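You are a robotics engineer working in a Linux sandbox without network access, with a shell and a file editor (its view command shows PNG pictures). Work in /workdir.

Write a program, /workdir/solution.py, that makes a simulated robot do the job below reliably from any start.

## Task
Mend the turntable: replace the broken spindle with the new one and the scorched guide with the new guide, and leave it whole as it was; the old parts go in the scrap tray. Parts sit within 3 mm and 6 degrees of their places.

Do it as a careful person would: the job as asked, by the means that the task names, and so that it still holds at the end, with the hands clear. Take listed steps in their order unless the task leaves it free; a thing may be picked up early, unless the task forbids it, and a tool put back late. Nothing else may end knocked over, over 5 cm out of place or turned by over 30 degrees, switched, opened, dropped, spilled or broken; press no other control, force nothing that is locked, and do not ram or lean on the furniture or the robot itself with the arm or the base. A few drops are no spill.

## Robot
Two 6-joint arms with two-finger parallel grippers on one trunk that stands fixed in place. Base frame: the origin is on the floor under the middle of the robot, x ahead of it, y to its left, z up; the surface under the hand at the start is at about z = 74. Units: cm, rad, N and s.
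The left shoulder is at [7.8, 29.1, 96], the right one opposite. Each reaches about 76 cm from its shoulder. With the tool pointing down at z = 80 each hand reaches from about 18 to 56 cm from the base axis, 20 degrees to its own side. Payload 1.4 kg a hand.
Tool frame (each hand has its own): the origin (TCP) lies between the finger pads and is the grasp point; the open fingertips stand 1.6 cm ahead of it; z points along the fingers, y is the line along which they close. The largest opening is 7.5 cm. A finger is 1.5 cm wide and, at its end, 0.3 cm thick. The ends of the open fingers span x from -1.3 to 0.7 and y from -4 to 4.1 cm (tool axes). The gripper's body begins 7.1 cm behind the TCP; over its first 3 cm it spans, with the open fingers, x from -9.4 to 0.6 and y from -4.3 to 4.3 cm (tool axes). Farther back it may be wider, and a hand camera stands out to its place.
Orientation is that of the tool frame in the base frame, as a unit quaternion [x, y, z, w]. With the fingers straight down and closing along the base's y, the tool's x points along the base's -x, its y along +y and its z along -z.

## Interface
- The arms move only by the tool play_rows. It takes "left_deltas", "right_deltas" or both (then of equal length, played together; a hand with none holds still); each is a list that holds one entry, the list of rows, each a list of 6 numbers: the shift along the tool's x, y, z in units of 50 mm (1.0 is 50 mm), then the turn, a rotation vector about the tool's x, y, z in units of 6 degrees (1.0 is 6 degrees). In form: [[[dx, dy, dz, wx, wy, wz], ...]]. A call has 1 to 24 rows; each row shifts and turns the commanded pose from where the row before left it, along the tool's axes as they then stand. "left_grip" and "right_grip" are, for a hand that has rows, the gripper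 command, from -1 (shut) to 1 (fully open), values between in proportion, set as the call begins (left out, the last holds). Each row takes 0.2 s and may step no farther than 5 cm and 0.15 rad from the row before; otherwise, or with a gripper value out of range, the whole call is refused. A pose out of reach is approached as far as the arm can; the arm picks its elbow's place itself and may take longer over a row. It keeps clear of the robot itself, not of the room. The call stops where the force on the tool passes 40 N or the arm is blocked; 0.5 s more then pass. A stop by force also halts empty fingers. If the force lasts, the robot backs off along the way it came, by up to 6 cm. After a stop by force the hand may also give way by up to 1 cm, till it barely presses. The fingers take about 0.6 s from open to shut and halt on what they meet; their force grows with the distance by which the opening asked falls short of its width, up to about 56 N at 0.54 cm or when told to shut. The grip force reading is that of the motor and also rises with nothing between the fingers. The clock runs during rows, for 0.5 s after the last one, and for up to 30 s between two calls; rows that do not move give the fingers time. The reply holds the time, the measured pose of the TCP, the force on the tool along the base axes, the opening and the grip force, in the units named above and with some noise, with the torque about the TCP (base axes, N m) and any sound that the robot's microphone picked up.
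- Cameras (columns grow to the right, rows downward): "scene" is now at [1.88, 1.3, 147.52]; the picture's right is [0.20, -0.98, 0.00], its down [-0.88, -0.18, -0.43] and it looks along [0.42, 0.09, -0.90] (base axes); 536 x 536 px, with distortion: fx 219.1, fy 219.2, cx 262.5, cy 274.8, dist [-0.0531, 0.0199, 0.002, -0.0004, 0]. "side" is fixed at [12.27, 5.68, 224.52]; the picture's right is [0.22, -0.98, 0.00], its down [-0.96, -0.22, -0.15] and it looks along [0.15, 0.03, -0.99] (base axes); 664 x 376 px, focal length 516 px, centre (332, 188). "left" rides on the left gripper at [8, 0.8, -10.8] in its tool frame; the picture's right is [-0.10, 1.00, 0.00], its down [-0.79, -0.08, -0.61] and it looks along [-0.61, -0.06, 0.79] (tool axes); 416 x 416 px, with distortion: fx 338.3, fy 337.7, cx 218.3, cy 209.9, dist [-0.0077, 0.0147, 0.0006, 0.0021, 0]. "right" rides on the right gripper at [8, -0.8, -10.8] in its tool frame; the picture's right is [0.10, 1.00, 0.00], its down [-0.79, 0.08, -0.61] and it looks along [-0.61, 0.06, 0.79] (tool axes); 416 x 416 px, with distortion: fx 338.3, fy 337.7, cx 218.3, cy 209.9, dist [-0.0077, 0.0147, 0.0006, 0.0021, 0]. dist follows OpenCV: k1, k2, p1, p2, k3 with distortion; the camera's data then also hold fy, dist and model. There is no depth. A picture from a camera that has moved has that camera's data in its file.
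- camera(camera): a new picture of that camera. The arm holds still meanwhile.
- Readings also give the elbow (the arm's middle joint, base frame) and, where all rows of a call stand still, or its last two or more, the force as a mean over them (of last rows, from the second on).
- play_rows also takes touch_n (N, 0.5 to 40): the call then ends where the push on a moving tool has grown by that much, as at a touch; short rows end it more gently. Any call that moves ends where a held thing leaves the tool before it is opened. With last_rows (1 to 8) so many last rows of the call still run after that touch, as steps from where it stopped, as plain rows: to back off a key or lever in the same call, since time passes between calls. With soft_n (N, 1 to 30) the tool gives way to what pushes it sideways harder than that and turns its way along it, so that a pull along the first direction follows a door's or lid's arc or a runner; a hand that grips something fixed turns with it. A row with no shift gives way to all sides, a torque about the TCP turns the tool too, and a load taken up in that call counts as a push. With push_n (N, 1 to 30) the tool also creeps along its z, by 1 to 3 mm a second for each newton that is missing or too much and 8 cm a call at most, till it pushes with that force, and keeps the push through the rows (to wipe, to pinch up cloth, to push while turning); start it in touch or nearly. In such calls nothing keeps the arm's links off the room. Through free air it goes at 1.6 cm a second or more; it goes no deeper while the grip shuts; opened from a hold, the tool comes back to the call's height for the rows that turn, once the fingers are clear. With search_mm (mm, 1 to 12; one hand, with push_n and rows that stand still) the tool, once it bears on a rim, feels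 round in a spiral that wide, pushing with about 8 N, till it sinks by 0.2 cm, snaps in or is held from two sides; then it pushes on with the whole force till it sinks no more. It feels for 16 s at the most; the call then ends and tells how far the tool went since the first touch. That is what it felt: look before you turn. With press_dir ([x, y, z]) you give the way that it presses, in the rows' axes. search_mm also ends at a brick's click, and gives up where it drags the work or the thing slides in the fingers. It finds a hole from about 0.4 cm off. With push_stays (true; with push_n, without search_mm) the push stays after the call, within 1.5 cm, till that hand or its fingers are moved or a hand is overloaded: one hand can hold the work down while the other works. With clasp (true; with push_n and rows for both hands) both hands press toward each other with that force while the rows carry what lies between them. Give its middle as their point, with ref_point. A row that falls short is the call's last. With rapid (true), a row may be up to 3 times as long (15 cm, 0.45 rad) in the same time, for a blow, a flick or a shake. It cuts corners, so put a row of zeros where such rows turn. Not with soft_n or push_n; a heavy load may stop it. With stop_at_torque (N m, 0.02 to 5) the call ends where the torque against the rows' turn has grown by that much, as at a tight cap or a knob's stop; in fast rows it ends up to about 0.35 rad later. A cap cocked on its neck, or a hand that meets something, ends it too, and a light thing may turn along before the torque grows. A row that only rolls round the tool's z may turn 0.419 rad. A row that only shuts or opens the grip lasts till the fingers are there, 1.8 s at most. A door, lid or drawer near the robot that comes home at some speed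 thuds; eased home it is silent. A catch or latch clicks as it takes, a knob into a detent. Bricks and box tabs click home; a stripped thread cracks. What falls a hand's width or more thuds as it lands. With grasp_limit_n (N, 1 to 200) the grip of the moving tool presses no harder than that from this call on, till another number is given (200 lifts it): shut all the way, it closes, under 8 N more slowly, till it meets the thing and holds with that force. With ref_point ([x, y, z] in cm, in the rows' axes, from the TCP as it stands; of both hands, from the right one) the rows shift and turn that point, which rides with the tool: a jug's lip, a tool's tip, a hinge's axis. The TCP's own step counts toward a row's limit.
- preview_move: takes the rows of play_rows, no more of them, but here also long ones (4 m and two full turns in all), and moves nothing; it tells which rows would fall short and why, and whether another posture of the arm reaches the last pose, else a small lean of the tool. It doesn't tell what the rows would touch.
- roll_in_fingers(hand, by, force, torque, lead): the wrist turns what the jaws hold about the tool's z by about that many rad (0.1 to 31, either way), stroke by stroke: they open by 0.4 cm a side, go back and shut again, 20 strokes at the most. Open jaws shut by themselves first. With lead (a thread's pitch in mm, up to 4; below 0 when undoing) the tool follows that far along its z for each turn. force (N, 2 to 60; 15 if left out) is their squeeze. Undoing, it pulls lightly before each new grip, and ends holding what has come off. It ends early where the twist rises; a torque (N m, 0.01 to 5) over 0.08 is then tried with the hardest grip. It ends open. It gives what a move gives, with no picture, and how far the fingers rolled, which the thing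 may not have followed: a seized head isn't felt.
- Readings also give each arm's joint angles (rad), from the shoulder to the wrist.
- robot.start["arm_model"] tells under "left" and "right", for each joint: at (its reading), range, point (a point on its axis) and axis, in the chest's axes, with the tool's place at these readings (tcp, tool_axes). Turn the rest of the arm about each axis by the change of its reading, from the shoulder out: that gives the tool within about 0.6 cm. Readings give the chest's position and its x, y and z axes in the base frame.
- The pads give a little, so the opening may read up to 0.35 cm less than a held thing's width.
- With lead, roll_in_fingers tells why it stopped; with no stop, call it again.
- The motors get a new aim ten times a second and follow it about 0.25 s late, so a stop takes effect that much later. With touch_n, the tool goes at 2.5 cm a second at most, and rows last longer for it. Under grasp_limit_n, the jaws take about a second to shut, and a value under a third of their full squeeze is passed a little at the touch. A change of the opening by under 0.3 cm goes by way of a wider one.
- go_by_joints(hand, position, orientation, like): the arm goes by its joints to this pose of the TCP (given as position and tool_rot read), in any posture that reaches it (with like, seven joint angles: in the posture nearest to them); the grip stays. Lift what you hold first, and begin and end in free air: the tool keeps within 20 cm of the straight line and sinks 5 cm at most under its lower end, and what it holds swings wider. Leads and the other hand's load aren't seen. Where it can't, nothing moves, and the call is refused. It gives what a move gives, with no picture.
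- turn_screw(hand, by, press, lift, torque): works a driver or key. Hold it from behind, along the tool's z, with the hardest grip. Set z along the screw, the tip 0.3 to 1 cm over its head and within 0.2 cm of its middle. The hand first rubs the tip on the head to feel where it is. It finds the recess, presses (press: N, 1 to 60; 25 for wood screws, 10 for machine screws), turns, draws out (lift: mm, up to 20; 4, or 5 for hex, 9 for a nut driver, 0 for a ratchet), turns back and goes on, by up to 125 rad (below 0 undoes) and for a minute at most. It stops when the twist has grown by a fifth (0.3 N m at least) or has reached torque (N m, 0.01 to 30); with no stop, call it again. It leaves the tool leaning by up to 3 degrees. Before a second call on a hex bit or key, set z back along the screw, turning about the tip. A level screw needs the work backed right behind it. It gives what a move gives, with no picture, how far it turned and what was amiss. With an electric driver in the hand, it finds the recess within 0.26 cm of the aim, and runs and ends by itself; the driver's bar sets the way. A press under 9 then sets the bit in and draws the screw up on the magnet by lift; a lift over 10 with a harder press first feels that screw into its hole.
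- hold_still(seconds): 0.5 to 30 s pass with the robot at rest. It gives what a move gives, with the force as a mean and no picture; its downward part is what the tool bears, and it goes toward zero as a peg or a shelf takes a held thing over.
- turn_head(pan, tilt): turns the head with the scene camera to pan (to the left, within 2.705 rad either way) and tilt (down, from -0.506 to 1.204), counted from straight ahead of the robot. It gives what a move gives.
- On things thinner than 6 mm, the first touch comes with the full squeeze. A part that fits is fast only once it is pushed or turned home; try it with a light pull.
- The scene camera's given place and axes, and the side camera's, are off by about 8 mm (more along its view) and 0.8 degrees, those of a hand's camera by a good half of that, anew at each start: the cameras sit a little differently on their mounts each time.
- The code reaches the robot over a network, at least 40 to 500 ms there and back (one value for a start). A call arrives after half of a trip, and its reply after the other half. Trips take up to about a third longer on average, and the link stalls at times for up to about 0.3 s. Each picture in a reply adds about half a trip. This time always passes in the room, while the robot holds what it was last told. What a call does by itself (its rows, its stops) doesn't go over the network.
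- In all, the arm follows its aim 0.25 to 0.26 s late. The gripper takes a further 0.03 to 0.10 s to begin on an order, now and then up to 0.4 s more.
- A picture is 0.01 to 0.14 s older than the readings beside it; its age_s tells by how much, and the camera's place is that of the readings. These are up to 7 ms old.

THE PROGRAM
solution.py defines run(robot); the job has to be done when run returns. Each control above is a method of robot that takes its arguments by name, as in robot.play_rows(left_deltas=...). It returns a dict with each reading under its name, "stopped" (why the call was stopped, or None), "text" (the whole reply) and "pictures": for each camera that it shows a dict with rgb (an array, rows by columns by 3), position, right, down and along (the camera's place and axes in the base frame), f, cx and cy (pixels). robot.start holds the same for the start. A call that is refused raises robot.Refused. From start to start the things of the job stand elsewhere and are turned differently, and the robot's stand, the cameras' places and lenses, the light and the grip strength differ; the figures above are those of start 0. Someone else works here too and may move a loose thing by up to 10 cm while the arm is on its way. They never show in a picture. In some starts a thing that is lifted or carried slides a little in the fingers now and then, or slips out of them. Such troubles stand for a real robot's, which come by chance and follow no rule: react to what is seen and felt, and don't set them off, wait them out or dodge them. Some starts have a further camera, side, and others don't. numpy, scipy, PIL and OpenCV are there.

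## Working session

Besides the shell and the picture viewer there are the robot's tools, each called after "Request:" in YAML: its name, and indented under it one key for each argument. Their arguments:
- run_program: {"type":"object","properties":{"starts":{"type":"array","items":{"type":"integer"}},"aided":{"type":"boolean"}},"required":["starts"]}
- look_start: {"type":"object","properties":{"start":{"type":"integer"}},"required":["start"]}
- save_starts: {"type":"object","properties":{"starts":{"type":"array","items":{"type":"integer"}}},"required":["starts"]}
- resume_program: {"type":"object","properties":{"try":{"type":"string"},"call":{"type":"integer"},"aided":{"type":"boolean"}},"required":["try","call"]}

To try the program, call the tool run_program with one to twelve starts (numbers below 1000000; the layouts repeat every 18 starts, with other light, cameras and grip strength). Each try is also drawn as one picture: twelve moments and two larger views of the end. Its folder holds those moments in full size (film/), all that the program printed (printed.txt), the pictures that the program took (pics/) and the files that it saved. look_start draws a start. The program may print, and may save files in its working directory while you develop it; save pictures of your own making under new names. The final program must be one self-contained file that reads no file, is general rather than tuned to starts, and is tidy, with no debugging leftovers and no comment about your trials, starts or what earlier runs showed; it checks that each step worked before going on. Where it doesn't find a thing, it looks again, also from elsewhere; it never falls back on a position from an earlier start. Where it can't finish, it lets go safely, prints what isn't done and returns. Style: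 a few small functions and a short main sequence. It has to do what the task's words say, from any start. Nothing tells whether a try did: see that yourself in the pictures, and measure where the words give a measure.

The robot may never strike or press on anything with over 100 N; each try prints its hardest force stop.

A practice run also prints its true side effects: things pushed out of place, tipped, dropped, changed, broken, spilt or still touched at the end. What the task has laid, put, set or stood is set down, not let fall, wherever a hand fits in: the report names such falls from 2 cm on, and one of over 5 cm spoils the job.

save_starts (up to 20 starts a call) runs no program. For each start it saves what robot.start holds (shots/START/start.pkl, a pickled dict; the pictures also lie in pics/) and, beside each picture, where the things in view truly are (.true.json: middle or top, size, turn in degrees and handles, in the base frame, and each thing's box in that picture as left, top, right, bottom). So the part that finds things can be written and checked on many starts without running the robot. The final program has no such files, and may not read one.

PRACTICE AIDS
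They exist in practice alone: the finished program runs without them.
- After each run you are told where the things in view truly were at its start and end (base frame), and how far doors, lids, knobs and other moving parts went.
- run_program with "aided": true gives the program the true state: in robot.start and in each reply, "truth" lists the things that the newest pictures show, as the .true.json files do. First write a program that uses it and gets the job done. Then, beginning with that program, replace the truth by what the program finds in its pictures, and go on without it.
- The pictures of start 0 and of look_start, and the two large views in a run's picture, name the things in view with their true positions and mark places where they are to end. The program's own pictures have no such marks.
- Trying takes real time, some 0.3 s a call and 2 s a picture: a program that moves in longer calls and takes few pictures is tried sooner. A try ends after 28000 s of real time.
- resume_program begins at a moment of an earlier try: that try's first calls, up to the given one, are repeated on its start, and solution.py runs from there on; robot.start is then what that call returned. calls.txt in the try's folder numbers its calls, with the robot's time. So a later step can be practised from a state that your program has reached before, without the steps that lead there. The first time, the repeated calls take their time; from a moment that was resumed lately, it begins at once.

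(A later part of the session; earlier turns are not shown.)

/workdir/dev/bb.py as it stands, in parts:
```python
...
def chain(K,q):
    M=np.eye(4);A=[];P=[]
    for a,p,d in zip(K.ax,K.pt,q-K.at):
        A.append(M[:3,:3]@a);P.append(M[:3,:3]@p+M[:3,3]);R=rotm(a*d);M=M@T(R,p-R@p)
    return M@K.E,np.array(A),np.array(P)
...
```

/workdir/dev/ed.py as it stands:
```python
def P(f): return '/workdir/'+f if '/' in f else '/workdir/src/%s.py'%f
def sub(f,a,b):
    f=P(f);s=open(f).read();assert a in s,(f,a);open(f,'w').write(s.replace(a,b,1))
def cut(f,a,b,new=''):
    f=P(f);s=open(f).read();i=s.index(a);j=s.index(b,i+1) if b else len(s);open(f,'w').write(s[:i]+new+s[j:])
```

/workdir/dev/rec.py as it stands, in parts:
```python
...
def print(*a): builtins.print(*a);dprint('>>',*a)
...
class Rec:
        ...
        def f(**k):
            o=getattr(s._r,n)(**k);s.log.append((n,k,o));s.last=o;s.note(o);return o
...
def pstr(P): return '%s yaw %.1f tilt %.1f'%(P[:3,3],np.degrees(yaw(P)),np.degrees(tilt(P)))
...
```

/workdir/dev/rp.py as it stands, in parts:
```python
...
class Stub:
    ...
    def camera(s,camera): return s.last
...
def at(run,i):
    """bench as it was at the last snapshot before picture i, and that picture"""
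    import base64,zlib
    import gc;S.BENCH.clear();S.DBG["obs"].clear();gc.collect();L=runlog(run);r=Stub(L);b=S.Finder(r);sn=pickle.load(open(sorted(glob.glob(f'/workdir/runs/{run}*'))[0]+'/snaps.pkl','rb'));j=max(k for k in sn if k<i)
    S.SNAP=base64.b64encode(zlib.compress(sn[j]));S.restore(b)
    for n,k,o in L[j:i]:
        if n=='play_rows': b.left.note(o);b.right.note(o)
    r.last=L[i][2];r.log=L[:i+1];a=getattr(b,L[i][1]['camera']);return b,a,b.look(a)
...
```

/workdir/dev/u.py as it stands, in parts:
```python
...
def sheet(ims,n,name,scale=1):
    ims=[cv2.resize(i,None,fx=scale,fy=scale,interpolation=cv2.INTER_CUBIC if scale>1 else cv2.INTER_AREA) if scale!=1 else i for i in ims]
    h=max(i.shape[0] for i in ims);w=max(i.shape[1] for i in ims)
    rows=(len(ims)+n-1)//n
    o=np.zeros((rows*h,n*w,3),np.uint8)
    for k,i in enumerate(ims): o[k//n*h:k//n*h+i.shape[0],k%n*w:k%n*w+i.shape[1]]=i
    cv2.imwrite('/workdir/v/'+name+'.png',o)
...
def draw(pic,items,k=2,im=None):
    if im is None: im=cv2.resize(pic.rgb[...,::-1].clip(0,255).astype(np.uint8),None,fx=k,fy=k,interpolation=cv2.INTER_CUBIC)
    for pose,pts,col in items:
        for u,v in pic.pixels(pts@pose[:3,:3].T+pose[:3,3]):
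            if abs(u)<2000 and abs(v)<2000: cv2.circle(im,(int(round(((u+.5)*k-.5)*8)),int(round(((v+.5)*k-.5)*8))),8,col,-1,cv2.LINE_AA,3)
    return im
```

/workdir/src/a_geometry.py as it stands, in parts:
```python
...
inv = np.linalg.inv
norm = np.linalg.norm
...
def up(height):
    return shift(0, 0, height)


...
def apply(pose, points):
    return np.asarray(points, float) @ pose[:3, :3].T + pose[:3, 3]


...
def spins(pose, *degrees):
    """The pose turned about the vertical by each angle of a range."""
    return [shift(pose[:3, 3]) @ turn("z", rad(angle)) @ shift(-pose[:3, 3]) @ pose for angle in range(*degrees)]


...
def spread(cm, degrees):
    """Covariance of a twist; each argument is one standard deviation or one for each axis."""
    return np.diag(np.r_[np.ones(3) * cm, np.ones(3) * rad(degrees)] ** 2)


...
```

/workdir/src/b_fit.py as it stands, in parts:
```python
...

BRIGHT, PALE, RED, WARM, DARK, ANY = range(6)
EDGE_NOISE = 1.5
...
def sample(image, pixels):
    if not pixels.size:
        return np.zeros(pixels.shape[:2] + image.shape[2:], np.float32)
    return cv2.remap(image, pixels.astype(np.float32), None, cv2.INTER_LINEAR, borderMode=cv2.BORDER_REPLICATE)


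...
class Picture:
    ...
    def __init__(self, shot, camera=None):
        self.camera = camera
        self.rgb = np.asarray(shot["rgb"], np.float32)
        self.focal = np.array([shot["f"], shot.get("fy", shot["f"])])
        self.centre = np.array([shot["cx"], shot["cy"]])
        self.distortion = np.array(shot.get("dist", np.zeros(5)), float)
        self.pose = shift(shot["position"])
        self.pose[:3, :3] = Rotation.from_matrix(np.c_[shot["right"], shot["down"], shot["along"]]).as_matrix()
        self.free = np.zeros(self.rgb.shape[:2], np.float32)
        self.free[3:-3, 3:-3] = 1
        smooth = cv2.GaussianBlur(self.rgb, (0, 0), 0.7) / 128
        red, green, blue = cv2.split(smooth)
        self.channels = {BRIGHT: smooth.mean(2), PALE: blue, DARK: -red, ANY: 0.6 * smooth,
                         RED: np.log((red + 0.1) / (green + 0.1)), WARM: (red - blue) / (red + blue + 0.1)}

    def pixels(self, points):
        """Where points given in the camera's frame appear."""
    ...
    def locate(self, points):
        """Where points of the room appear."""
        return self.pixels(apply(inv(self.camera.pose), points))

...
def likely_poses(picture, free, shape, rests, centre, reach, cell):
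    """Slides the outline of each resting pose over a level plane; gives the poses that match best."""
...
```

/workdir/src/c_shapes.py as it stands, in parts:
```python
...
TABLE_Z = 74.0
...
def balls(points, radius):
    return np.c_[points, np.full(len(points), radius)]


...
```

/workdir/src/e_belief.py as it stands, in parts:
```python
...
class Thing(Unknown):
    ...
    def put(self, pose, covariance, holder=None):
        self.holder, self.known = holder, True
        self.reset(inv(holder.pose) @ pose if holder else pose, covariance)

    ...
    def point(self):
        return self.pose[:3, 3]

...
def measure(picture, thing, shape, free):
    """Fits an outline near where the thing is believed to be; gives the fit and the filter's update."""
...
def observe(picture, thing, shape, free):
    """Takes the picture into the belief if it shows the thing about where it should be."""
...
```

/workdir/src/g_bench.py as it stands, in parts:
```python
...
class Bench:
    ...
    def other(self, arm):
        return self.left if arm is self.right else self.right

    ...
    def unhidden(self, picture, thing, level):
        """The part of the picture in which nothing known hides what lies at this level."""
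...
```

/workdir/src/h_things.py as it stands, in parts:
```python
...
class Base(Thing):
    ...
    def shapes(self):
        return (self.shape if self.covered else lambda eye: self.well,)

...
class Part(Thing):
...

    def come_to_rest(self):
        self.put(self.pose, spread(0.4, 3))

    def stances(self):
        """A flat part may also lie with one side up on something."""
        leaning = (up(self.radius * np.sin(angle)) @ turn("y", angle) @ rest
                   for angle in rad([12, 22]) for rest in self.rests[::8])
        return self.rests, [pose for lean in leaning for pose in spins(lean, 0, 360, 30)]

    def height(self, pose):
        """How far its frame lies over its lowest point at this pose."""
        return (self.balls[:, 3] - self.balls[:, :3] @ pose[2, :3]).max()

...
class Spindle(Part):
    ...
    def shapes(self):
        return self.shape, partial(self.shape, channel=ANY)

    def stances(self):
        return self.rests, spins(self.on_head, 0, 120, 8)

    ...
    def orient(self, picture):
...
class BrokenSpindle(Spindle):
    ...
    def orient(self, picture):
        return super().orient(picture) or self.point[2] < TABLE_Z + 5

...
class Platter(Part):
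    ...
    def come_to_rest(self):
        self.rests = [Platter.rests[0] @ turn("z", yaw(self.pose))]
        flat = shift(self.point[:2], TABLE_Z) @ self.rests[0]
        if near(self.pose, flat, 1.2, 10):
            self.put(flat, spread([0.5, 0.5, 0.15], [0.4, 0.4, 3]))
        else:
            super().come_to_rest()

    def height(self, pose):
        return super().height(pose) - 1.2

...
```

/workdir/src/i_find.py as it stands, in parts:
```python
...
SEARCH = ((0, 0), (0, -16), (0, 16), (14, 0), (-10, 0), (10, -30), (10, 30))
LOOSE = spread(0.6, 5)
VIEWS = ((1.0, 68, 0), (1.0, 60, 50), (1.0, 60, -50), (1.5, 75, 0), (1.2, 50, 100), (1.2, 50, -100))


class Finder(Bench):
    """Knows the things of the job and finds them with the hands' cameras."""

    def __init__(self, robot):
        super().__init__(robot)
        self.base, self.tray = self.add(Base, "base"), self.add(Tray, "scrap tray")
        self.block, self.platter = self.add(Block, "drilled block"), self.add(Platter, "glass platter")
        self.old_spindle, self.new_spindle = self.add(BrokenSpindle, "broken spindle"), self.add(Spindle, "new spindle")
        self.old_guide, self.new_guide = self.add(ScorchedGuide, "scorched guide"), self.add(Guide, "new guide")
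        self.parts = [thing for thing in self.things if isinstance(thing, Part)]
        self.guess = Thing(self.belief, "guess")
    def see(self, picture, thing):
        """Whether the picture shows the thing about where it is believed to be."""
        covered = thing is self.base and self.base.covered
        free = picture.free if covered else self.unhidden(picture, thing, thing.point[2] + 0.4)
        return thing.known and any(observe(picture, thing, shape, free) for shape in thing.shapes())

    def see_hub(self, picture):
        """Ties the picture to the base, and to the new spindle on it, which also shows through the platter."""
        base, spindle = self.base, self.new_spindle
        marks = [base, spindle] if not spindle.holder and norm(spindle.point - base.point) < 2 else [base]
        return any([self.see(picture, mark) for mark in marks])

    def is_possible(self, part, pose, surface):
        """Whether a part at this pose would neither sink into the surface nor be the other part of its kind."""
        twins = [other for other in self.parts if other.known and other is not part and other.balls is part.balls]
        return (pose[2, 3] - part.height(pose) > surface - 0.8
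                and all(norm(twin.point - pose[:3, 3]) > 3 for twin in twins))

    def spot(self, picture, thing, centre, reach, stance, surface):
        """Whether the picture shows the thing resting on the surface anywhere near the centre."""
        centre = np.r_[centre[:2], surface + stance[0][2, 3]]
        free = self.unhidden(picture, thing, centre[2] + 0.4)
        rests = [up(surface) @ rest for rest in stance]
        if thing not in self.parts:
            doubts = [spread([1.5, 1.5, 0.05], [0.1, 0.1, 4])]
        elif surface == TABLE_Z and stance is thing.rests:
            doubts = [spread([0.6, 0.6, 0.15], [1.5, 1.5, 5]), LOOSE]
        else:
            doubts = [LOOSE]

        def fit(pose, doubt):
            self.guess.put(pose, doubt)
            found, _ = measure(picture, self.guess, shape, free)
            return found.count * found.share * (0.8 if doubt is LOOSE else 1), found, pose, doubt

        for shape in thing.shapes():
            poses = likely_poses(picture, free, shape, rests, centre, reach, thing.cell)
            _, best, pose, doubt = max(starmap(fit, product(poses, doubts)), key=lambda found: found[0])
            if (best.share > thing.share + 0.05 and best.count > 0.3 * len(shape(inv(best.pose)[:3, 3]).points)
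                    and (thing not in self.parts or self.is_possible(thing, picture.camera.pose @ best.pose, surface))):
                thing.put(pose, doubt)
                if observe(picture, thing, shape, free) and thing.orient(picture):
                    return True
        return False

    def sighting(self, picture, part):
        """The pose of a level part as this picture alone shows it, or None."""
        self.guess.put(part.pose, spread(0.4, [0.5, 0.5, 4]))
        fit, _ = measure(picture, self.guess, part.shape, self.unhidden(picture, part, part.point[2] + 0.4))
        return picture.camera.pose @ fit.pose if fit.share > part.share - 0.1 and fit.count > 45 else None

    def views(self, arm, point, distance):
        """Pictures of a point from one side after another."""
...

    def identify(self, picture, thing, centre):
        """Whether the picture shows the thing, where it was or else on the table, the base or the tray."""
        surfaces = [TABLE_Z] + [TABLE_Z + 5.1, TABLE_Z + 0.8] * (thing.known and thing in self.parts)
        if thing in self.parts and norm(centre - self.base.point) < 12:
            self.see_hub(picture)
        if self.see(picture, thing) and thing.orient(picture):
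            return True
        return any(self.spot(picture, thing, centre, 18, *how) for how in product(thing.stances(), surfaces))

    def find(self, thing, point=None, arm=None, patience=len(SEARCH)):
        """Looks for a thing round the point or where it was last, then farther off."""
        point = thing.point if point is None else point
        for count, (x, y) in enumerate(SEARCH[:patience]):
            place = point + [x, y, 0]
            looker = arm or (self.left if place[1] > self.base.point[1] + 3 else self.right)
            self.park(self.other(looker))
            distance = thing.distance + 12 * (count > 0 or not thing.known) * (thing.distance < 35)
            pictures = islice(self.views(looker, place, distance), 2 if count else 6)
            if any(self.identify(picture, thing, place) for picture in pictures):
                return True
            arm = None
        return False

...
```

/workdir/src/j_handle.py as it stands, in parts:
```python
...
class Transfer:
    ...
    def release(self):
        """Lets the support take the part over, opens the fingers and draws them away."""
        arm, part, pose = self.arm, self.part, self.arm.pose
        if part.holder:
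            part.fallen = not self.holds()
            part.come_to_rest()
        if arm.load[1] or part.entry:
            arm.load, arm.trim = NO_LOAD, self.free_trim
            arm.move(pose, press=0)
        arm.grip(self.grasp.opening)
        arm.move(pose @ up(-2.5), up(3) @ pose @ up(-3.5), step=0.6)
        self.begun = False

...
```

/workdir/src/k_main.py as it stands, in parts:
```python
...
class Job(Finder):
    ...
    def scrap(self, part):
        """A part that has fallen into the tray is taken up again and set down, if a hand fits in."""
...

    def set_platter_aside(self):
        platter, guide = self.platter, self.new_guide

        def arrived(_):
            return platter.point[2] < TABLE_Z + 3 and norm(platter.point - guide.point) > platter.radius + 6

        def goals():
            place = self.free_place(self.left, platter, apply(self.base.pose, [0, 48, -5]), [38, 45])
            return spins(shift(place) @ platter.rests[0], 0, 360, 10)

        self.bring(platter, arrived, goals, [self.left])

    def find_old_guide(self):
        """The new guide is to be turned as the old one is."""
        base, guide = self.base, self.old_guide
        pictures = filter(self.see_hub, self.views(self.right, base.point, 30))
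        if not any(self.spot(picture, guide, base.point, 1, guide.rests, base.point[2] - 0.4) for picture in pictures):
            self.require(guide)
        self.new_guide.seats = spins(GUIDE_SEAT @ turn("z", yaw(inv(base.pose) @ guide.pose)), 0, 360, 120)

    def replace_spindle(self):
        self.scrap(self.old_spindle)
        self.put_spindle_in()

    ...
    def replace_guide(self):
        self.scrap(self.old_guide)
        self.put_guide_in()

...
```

View /workdir/v/a.png

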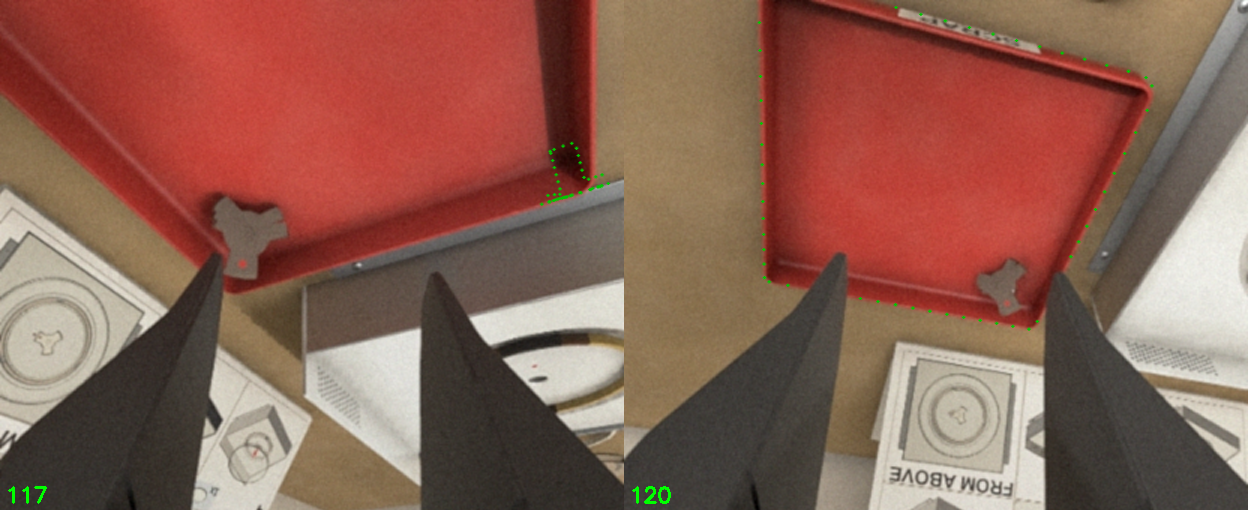

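```bash
cd /workdir/dev && cat > e.py <<'E'
from ed import *
cut('i_find','''    def spot(self''','''    def sighting(''','''    def matches(self, picture, thing, centre, reach, stance, surface):
        """For each of its shapes, where the picture best shows the thing resting on the surface, if it does."""
        centre = np.r_[centre[:2], surface + stance[0][2, 3]]
        free = self.unhidden(picture, thing, centre[2] + 0.4)
        rests = [up(surface) @ rest for rest in stance]
        if thing not in self.parts:
            doubts = [spread([1.5, 1.5, 0.05], [0.1, 0.1, 4])]
        elif surface == TABLE_Z and stance is thing.rests:
            doubts = [spread([0.6, 0.6, 0.15], [1.5, 1.5, 5]), LOOSE]
        else:
            doubts = [LOOSE]

        def match(pose, doubt):
            self.guess.put(pose, doubt)
            return Match(measure(picture, self.guess, shape, free)[0], pose, doubt, shape, free)

        for shape in thing.shapes():
            poses = likely_poses(picture, free, shape, rests, centre, reach, thing.cell)
            best = max(starmap(match, product(poses, doubts)), key=merit)
            fit = best.fit
            if (fit.share > thing.share + 0.05 and fit.count > 0.3 * len(shape(inv(fit.pose)[:3, 3]).points)
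                    and (thing not in self.parts or self.is_possible(picture, thing, fit.pose, surface))):
                yield best

    def spot(self, picture, thing, centre, reach, ways):
        """Takes the best match for the thing near the centre, for any of these stances and surfaces; or None."""
        found = []
        for match in chain.from_iterable(self.matches(picture, thing, centre, reach, *way) for way in ways):
            found.append(match)
            if match.fit.share > SURE or thing not in self.parts:
                if take(picture, thing, found.pop()):
                    return match
        return next((match for match in sorted(found, key=merit)[::-1] if take(picture, thing, match)), None)

''')
cut('i_find','''    def is_possible(''','''    def matches(''','''    def is_possible(self, picture, part, seen_pose, surface):
        """A part does not sink into the surface, is not the other part of its kind and is not red like the tray."""
        pose = picture.camera.pose @ seen_pose
        twins = [other for other in self.parts if other.known and other is not part and other.balls is part.balls]
        red = sample(picture.channels[RED], picture.pixels(apply(seen_pose, part.balls[None, :, :3])))
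        return (pose[2, 3] - part.height(pose) > surface - 0.8 and np.quantile(red, 0.2) < 0.5
                and all(norm(twin.point - pose[:3, 3]) > 3 for twin in twins))

''')
sub('i_find','''LOOSE = spread(0.6, 5)
''','''LOOSE, SURE = spread(0.6, 5), 0.85
''')
sub('i_find','''

class Finder(''','''Match = namedtuple("Match", "fit pose doubt shape free")


def merit(match):
    return match.fit.count * match.fit.share * (0.8 if match.doubt is LOOSE else 1)


def take(picture, thing, match):
    thing.put(match.pose, match.doubt)
    return observe(picture, thing, match.shape, match.free) and thing.orient(picture)


class Finder(''')
sub('i_find','''        return any(self.spot(picture, thing, centre, 18, *how) for how in product(thing.stances(), surfaces))
''','''        match = self.spot(picture, thing, centre, 18, product(thing.stances(), surfaces))
        return match and (match.fit.share > SURE or thing not in self.parts or self.confirm(picture.camera.holder, thing))

    def confirm(self, arm, part):
        """Whether further views bear out a doubtful match; if not, the part's place is unknown again."""
        shown = [self.see(picture, part) for picture in islice(self.views(arm, part.point, part.distance), 3)]
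        if shown.count(False) > 1:
            part.put(up(-30) @ part.pose, LOOSE)
        return shown.count(False) <= 1
''')
sub('k_main','''        if not any(self.spot(picture, guide, base.point, 1, guide.rests, base.point[2] - 0.4) for picture in pictures):
''','''        in_well = [(guide.rests, base.point[2] - 0.4)]
        if not any(self.spot(picture, guide, base.point, 1, in_well) for picture in pictures):
''')
E
python e.py; cat > t.py <<'E'
from rp import *
import time
b,a,p=at('046_start121',117)
g=b.old_spindle
if g.holder: g.come_to_rest()
c=g.point
for st,su in S.product(g.stances(),(74,79.1,74.8)):
    t=time.time()
    for m in b.matches(p,g,c,18,st,su):
        P=p.camera.pose@m.fit.pose;print(len(st),su,'%.2f/%d'%(m.fit.share,m.fit.count),S.pstr(P),m.doubt is S.LOOSE,S.merit(m))
    print(time.time()-t)
E
python t.py
```

```text
51 74 0.71/70 [ 38.9  -10.83  76.34] yaw -96.7 tilt 40.2 True 39.5959595959596
1.3277485370635986
0.9198904037475586
0.9506618976593018
0.6572000980377197
0.6459870338439941
0.6896476745605469
```

```bash
cd /workdir/dev && cat > t.py <<'E'
from rp import *
import time
b,a,p=at('046_start121',117)
g=b.old_spindle
if g.holder: g.come_to_rest()
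c=g.point;ims=[]
for su in (74,74.8):
  centre=np.r_[c[:2],su+g.rests[0][2,3]];free=b.unhidden(p,g,centre[2]+.4);rests=[S.up(su)@r for r in g.rests]
  for sh in g.shapes():
    items=[]
    for P in S.likely_poses(p,free,sh,rests,centre,18,g.cell):
        b.guess.put(P,S.LOOSE);f=S.measure(p,b.guess,sh,free)[0];Q=p.camera.pose@f.pose
        red=S.sample(p.channels[S.RED],p.pixels(S.apply(f.pose,g.balls[None,:,:3])))
        print(su,'%.2f/%d'%(f.share,f.count),S.pstr(Q),np.sort(red[0]).round(1))
        items.append((f.pose,sh(inv(f.pose)[:3,3]).points,(0,255,0)))
    ims.append(draw(p,items,1.5)[:330])
sheet(ims,2,'a')
E
python t.py
```

```text
74 0.40/25 [ 39.1 -11.5  75.7] yaw -87.7 tilt 61.3 [0.2 0.7 0.8 0.8 0.9 0.9 0.9 0.9 0.9 1.  1.1 1.2]
74 0.47/7 [ 39.21 -21.88  75.58] yaw -157.5 tilt 57.4 [0.2 0.7 0.7 0.7 0.8 0.8 0.8 0.8 0.9 1.  1.  1.1]
74 0.37/23 [ 38.59 -15.76  77.02] yaw 63.2 tilt 5.7 [0.2 0.2 0.2 0.6 0.7 0.8 0.8 0.9 0.9 1.  1.  1. ]
74 0.38/24 [ 39.11 -12.49  76.39] yaw -77.1 tilt 62.9 [0.2 0.2 0.7 0.8 0.8 0.9 0.9 0.9 0.9 1.  1.  1.1]
74 0.71/70 [ 38.9  -10.83  76.34] yaw -96.7 tilt 40.2 [0.2 0.3 0.4 0.8 0.9 0.9 0.9 0.9 0.9 0.9 1.  1. ]
74 0.38/30 [ 39.57 -13.22  76.16] yaw -149.3 tilt 66.4 [0.7 0.7 0.8 0.8 0.8 0.9 0.9 0.9 1.  1.  1.  1.1]
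74 0.50/30 [ 57.75 -10.37  75.78] yaw -98.1 tilt 46.9 [0.2 0.8 0.9 0.9 0.9 0.9 1.  1.  1.  1.  1.  1. ]
74 0.51/28 [ 59.63 -11.01  76.11] yaw -101.4 tilt 49.7 [0.2 0.2 0.3 0.4 0.5 0.9 0.9 0.9 0.9 0.9 1.  1. ]
74.8 0.37/23 [ 39.24 -12.39  76.46] yaw -89.6 tilt 60.8 [0.2 0.7 0.8 0.8 0.9 0.9 0.9 0.9 0.9 1.  1.  1.2]
74.8 0.27/16 [ 38.79 -13.97  76.7 ] yaw -83.2 tilt 56.1 [0.2 0.2 0.6 0.7 0.7 0.7 0.8 0.8 0.9 0.9 0.9 0.9]
74.8 0.40/10 [ 39.31 -22.01  76.52] yaw -161.5 tilt 58.4 [0.2 0.4 0.7 0.7 0.7 0.8 0.8 0.8 0.8 0.8 1.1 1.1]
74.8 0.37/23 [ 38.79 -16.8   77.84] yaw 64.3 tilt 5.2 [0.2 0.2 0.2 0.6 0.7 0.8 0.8 0.9 0.9 0.9 0.9 1. ]
74.8 0.39/24 [ 38.89 -11.71  77.23] yaw -100.3 tilt 49.6 [-0.   0.1  0.1  0.2  0.3  0.4  0.9  0.9  0.9  0.9  1.   1. ]
74.8 0.35/25 [ 40.17 -13.4   77.42] yaw -149.8 tilt 60.2 [-0.   0.7  0.8  0.8  0.9  0.9  0.9  0.9  0.9  0.9  0.9  1. ]
74.8 0.49/32 [ 57.29 -11.03  77.22] yaw -98.7 tilt 52.4 [0.2 0.2 0.2 0.2 0.2 0.4 0.4 0.7 1.  1.  1.  1. ]
74.8 0.30/22 [ 40.46 -14.9   76.67] yaw -160.8 tilt 62.1 [0.7 0.7 0.7 0.7 0.8 0.8 0.8 0.8 0.8 0.8 0.9 1. ]
```

View /workdir/v/a.png

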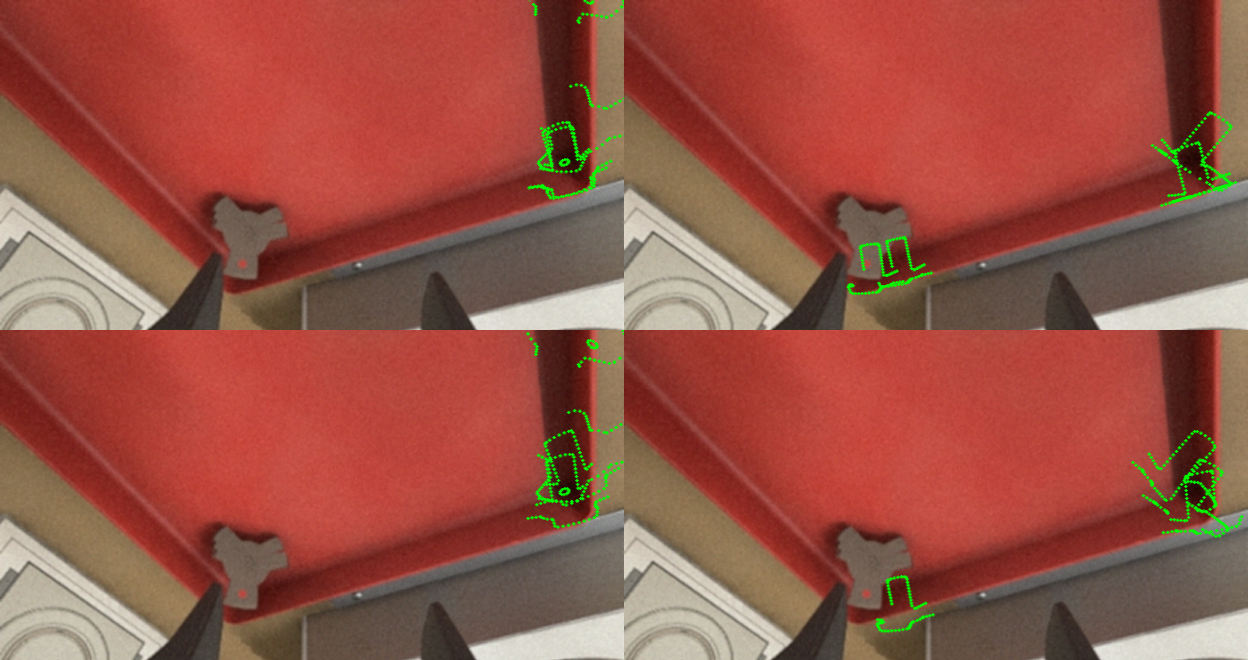

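```bash
cd /workdir/dev && cat > e.py <<'E'
from ed import *
sub('b_fit','BRIGHT, PALE, RED, WARM, DARK, ANY = range(6)','BRIGHT, PALE, RED, WARM, COLD, DARK, ANY = range(7)')
sub('b_fit','''        self.channels = {BRIGHT: smooth.mean(2), PALE: blue, DARK: -red, ANY: 0.6 * smooth,
                         RED: np.log((red + 0.1) / (green + 0.1)), WARM: (red - blue) / (red + blue + 0.1)}
''','''        warmth = (red - blue) / (red + blue + 0.1)
        self.channels = {BRIGHT: smooth.mean(2), PALE: blue, DARK: -red, ANY: 0.6 * smooth,
                         RED: np.log((red + 0.1) / (green + 0.1)), WARM: warmth, COLD: -1.2 * warmth}
''')
sub('h_things','''        return self.shape, partial(self.shape, channel=ANY)

    def stances(self):
        return self.rests, spins(self.on_head''','''        return self.shape, partial(self.shape, channel=COLD), partial(self.shape, channel=ANY)

    def has_its_colour(self, picture, pose):
        return np.median(sample(picture.channels[RED], picture.locate(apply(pose, self.balls[None, :, :3])))) < 0.5

    def stances(self):
        return self.rests, spins(self.on_head''')
sub('h_things','''    def come_to_rest(self):
        self.put(self.pose, spread(0.4, 3))
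''','''    def has_its_colour(self, picture, pose):
        return True

    def come_to_rest(self):
        self.put(self.pose, spread(0.4, 3))
''')
cut('i_find','''    def is_possible(''','''    def matches(''','''    def is_possible(self, picture, part, seen_pose, surface):
        """A part has its colour, does not sink into the surface and is not the other part of its kind."""
        pose = picture.camera.pose @ seen_pose
        twins = [other for other in self.parts if other.known and other is not part and other.balls is part.balls]
        return (part.has_its_colour(picture, pose) and pose[2, 3] - part.height(pose) > surface - 0.8
                and all(norm(twin.point - pose[:3, 3]) > 3 for twin in twins))

''')
E
python e.py; sed -i 's/sheet(ims,2/sheet(ims,3/; s/1.5)\[:330\]/1)[:220]/; s/,np.sort(red\[0\]).round(1))/,np.median(red).round(2))/' t.py; python t.py
```

```text
74 0.40/25 [ 39.1 -11.5  75.7] yaw -87.7 tilt 61.3 0.89
74 0.47/7 [ 39.21 -21.88  75.58] yaw -157.5 tilt 57.4 0.8
74 0.37/23 [ 38.59 -15.76  77.02] yaw 63.2 tilt 5.7 0.81
74 0.38/24 [ 39.11 -12.49  76.39] yaw -77.1 tilt 62.9 0.91
74 0.78/50 [ 57.05 -15.63  76.23] yaw 49.6 tilt 58.9 0.15
74 0.32/24 [ 58.71 -14.99  75.7 ] yaw 122.7 tilt 59.3 0.16
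74 0.41/28 [ 57.89 -14.74  75.55] yaw 75.5 tilt 60.9 0.15
74 0.38/23 [ 58.72 -16.12  76.36] yaw -142.6 tilt 50.3 0.43
74 0.71/70 [ 38.9  -10.83  76.34] yaw -96.7 tilt 40.2 0.92
74 0.38/30 [ 39.57 -13.22  76.16] yaw -149.3 tilt 66.4 0.87
74 0.50/30 [ 57.75 -10.37  75.78] yaw -98.1 tilt 46.9 0.95
74 0.51/28 [ 59.63 -11.01  76.11] yaw -101.4 tilt 49.7 0.87
74.8 0.37/23 [ 39.24 -12.39  76.46] yaw -89.6 tilt 60.8 0.88
74.8 0.27/16 [ 38.79 -13.97  76.7 ] yaw -83.2 tilt 56.1 0.73
74.8 0.40/10 [ 39.31 -22.01  76.52] yaw -161.5 tilt 58.4 0.78
74.8 0.37/23 [ 38.79 -16.8   77.84] yaw 64.3 tilt 5.2 0.79
74.8 0.98/60 [ 56.55 -16.38  76.9 ] yaw 53.5 tilt 59.4 0.16
74.8 0.98/61 [ 56.48 -16.41  76.97] yaw 41.4 tilt 59.9 0.15
74.8 0.34/26 [ 58.28 -16.17  76.8 ] yaw 134.2 tilt 51.8 0.16
74.8 0.44/28 [ 56.55 -16.75  78.  ] yaw 57.6 tilt 2.0 0.16
74.8 0.39/24 [ 38.89 -11.71  77.23] yaw -100.3 tilt 49.6 0.66
74.8 0.35/25 [ 40.17 -13.4   77.42] yaw -149.8 tilt 60.2 0.87
74.8 0.49/32 [ 57.29 -11.03  77.22] yaw -98.7 tilt 52.4 0.41
74.8 0.30/22 [ 40.46 -14.9   76.67] yaw -160.8 tilt 62.1 0.8
```

```bash
cd /workdir/dev && cat > e.py <<'E'
from ed import *
cut('i_find','''    def spot(self''','''    def sighting(''','''    def spot(self, picture, thing, centre, reach, ways):
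        """Takes the best match for the thing near the centre, for any of these stances and surfaces; or None."""
        doubtful = []
        for match in chain.from_iterable(self.matches(picture, thing, centre, reach, *way) for way in ways):
            if match.fit.share < SURE:
                doubtful.append(match)
            elif take(picture, thing, match):
                return match
        return next((match for match in sorted(doubtful, key=merit)[::-1] if take(picture, thing, match)), None)

''')
cut('i_find','''    def identify(''','''    def find(''','''    def confirm(self, arm, part):
        """Whether further views bear out a doubtful match."""
        pictures = islice(self.views(arm, part.point, part.distance), 3)
        return sum(not self.see(picture, part) for picture in pictures) <= 1

    def identify(self, picture, thing, centre):
        """Whether the picture shows the thing, where it was or else on the table, the tray or the base."""
        known, pose = thing.known, thing.pose
        if thing not in self.parts:
            return self.see(picture, thing) or self.spot(picture, thing, centre, 18, [(thing.rests, TABLE_Z)])
        if norm(centre - self.base.point) < 12:
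            self.see_hub(picture)
        if self.see(picture, thing) and thing.orient(picture):
            return True
        match = self.spot(picture, thing, centre, 18, product(thing.stances(), SURFACES if known else SURFACES[:1]))
        if match and (match.fit.share >= SURE or self.confirm(picture.camera.holder, thing)):
            return True
        thing.put(pose, LOOSE)
        thing.known = known
        return False

''')
sub('i_find','''LOOSE, SURE''','''SURFACES = (TABLE_Z, TABLE_Z + 0.8, TABLE_Z + 5.1)
LOOSE, SURE''')
sub('j_handle','''            part.come_to_rest()
''','''            part.come_to_rest()
            if part.fallen and norm(part.point[:2] - self.origin[:2, 3]) < 2:
                part.put(self.origin, LOOSE)
''')
sub('k_main','''    def set_platter_aside(self):''','''    def take_out(self, part):
        """Once an old part is off the base the work can go on; the tray is checked again at the end."""
        try:
            self.scrap(part)
        except GiveUp:
            if norm(part.point - self.base.point) < 20:
                raise

    def set_platter_aside(self):''')
sub('k_main','''        self.scrap(self.old_spindle)
        self.put''','''        self.take_out(self.old_spindle)
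        self.put''')
sub('k_main','''        self.scrap(self.old_guide)
        self.put''','''        self.take_out(self.old_guide)
        self.put''')
E
python e.py; cat mock.py | head -70
```

```text
import os;os.environ['OMP_NUM_THREADS']=os.environ['OPENBLAS_NUM_THREADS']='1'
from u import *
import sys,time,traceback
S=core();rad=np.radians;OUT=[]
S.print=lambda *a:OUT.append('   >> '+' '.join(map(str,a)))
S.FRICTION=S.PLAY=np.zeros(6);S.STIFFNESS=S.STIFFNESS*1e3
class Robot:
    Refused=KeyError
    def __init__(s,st):
        s.start=load(st);s.T={h:toolT(s.start,h) for h in('left','right')};s.w={'left':7.5,'right':7.5};s.n=s.p=s.rows=0
        s.M={h:inv(s.T[h])@camT(s.start['pictures'][h]) for h in s.T}
    def play_rows(s,**k):
        h='left' if 'left_deltas' in k else 'right';s.n+=1
        for r in k[h+'_deltas'][0]: s.T[h]=s.T[h]@S.from_twist(np.r_[np.array(r[:3])*5,np.array(r[3:])*rad(6)]);s.rows+=1
        if h+'_grip' in k: s.w[h]=(k[h+'_grip']+1)*3.75 if k[h+'_grip']>-1 else s.shut
        return {'stopped':None,'text':'',h+'_position':s.T[h][:3,3],h+'_tool_rot':Rot.from_matrix(s.T[h][:3,:3]).as_quat(),h+'_grip_width':s.w[h],'heard':'snap',h+'_gripper_force':30,h+'_joint angles':np.insert(S.joint_angles(S.shift(-S.SHOULDERS[h])@s.T[h])*([-1,1,1,1,-1,-1] if h=='left' else 1)+[0,0,0,0,np.pi/2,0],2,0)}
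    def camera(s,camera):
        C=s.T[camera]@s.M[camera];s.p+=1
        return {'pictures':{camera:dict(s.start['pictures'][camera],position=C[:3,3],right=C[:3,0],down=C[:3,1],along=C[:3,2])}}
def inview(p,x): return S.sample(p.free,p.locate(x[None,None]))[0,0]>.5
def see(self,p,t): return t.known
def spot(self,p,t,c,reach,*a):
    P=self.T[t.name]
    if inview(p,P[:3,3]) and abs(P[:2,3]-c[:2]).max()<reach: t.put(P,S.spread(.1,1));return True
    return False
def free_place(self,arm,part,middle,wish):
    radius=part.radius+1.8
    g=S.level_grid(np.r_[middle[:2],74],36,1.).reshape(-1,3);h=self.base.point
    g=g[(g[:,0]>h[0]-20+radius)&(abs(g[:,1]-h[1])<70-radius)]
    return next(x for x in sorted(g,key=lambda x:np.linalg.norm(x[:2]-wish[:2])) if self.gap(arm,S.balls(np.concatenate([S.circle(r,1,36) for r in np.linspace(0,radius,6)])+x,0),[self.other(arm),part])>.9)
S.Finder.see,S.Finder.spot,S.Finder.free_place=see,spot,free_place;S.observe=lambda *a:True
def sighting(self,p,t):
    if t is self.platter: e=S.apply(inv(self.base.pose),p.camera.point);OUT.append('eye %.0f tan %.2f d %.0f'%(np.degrees(S.heading(-e)),np.linalg.norm(e[:2])/e[2],np.linalg.norm(e)))
    return t.pose
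S.Finder.sighting=sighting
for c in (S.Spindle,S.BrokenSpindle,S.Platter): c.orient=lambda s,p:True
_ti=S.Transfer.__init__
def ti(self,b,part,plan):
    _ti(self,b,part,plan);a=plan.arm;a.robot.shut=np.mean(plan.grasp.widths);g=plan.grasp.tool
    f=lambda P:'%.2f/%.0f'%(a.room(P@g),180-np.degrees(S.tilt(P@g)))
    OUT.append('%s:%s o%.0f %s %s'%(''.join(w[0] for w in part.name.split()),a.side[0],plan.grasp.opening,f(part.pose),f(plan.goal)))
S.Transfer.__init__=ti
_ph=S.Transfer.post_helper
def ph(self):
    _ph(self);h=self.helper;p=self.part
    if h in self.watchers:
        eye=h.camera.point;OUT[-1]+=' v%d'%(S.faces(h,self.bench.base.point,p.distance+4)*S.in_sight(eye,S.apply(self.goal,p.rim(S.apply(inv(self.goal),eye))),self.bench.arm_balls(self.arm,self.goal@self.grasp.tool,S.hand_balls(0))))
S.Transfer.post_helper=ph
def go(st,change=None):
    OUT.clear();r=Robot(st);t={}
    for s in ALL:
        if s%18==st%18: t.update(truth(s))
    h=np.array(t['glass platter']['centre']);B=S.shift(h[0],h[1],79)
    P=lambda n,z:S.shift(*t[n]['centre'][:2],z)@S.turn('z',rad(t[n]['yaw']))
    T={'base':B,'scrap tray':B@S.shift(6.5,-32,-2),'drilled block':B@S.shift(-11.5,-25,-3.4),'new guide':P('new guide',74.7),'new spindle':P('new spindle',76.78),'scorched guide':B@S.up(.35)@S.turn('z',rad(-40))}
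    if st%18==10: T['new spindle']=S.shift(29.61,-14.31,75.95);T['new spindle'][:3,:3]=Rot.from_matrix([[-.11,.54,-.84],[-.9,-.41,-.15],[-.42,.73,.53]]).as_matrix()
    if st%18 in (10,17,2): T['drilled block']=S.shift(*{10:(36.2,-15.4),17:(28.6,-14.9),2:(38.1,-22.5)}[st%18],75.6)
    if change: change(T)
    S.Job.T=T;t0=time.time()
    try: S.run(r)
    except S.GiveUp as e: OUT.append('GIVEUP %s'%e)
    except Exception: OUT[:]=['CRASH '+traceback.format_exc()[-900:]]
    return '%d %.0fs calls %d pics %d rows %d | '%(st,time.time()-t0,r.n,r.p,r.rows)+' | '.join(OUT)
if __name__=='__main__':
    from multiprocessing import Pool
    for o in Pool(2).imap(go,[int(a) for a in sys.argv[1:]] or range(1,19)): 
        print(o[:1000 if 'CRASH' in o else 380],flush=True)
        if 'CRASH' in o: break
```

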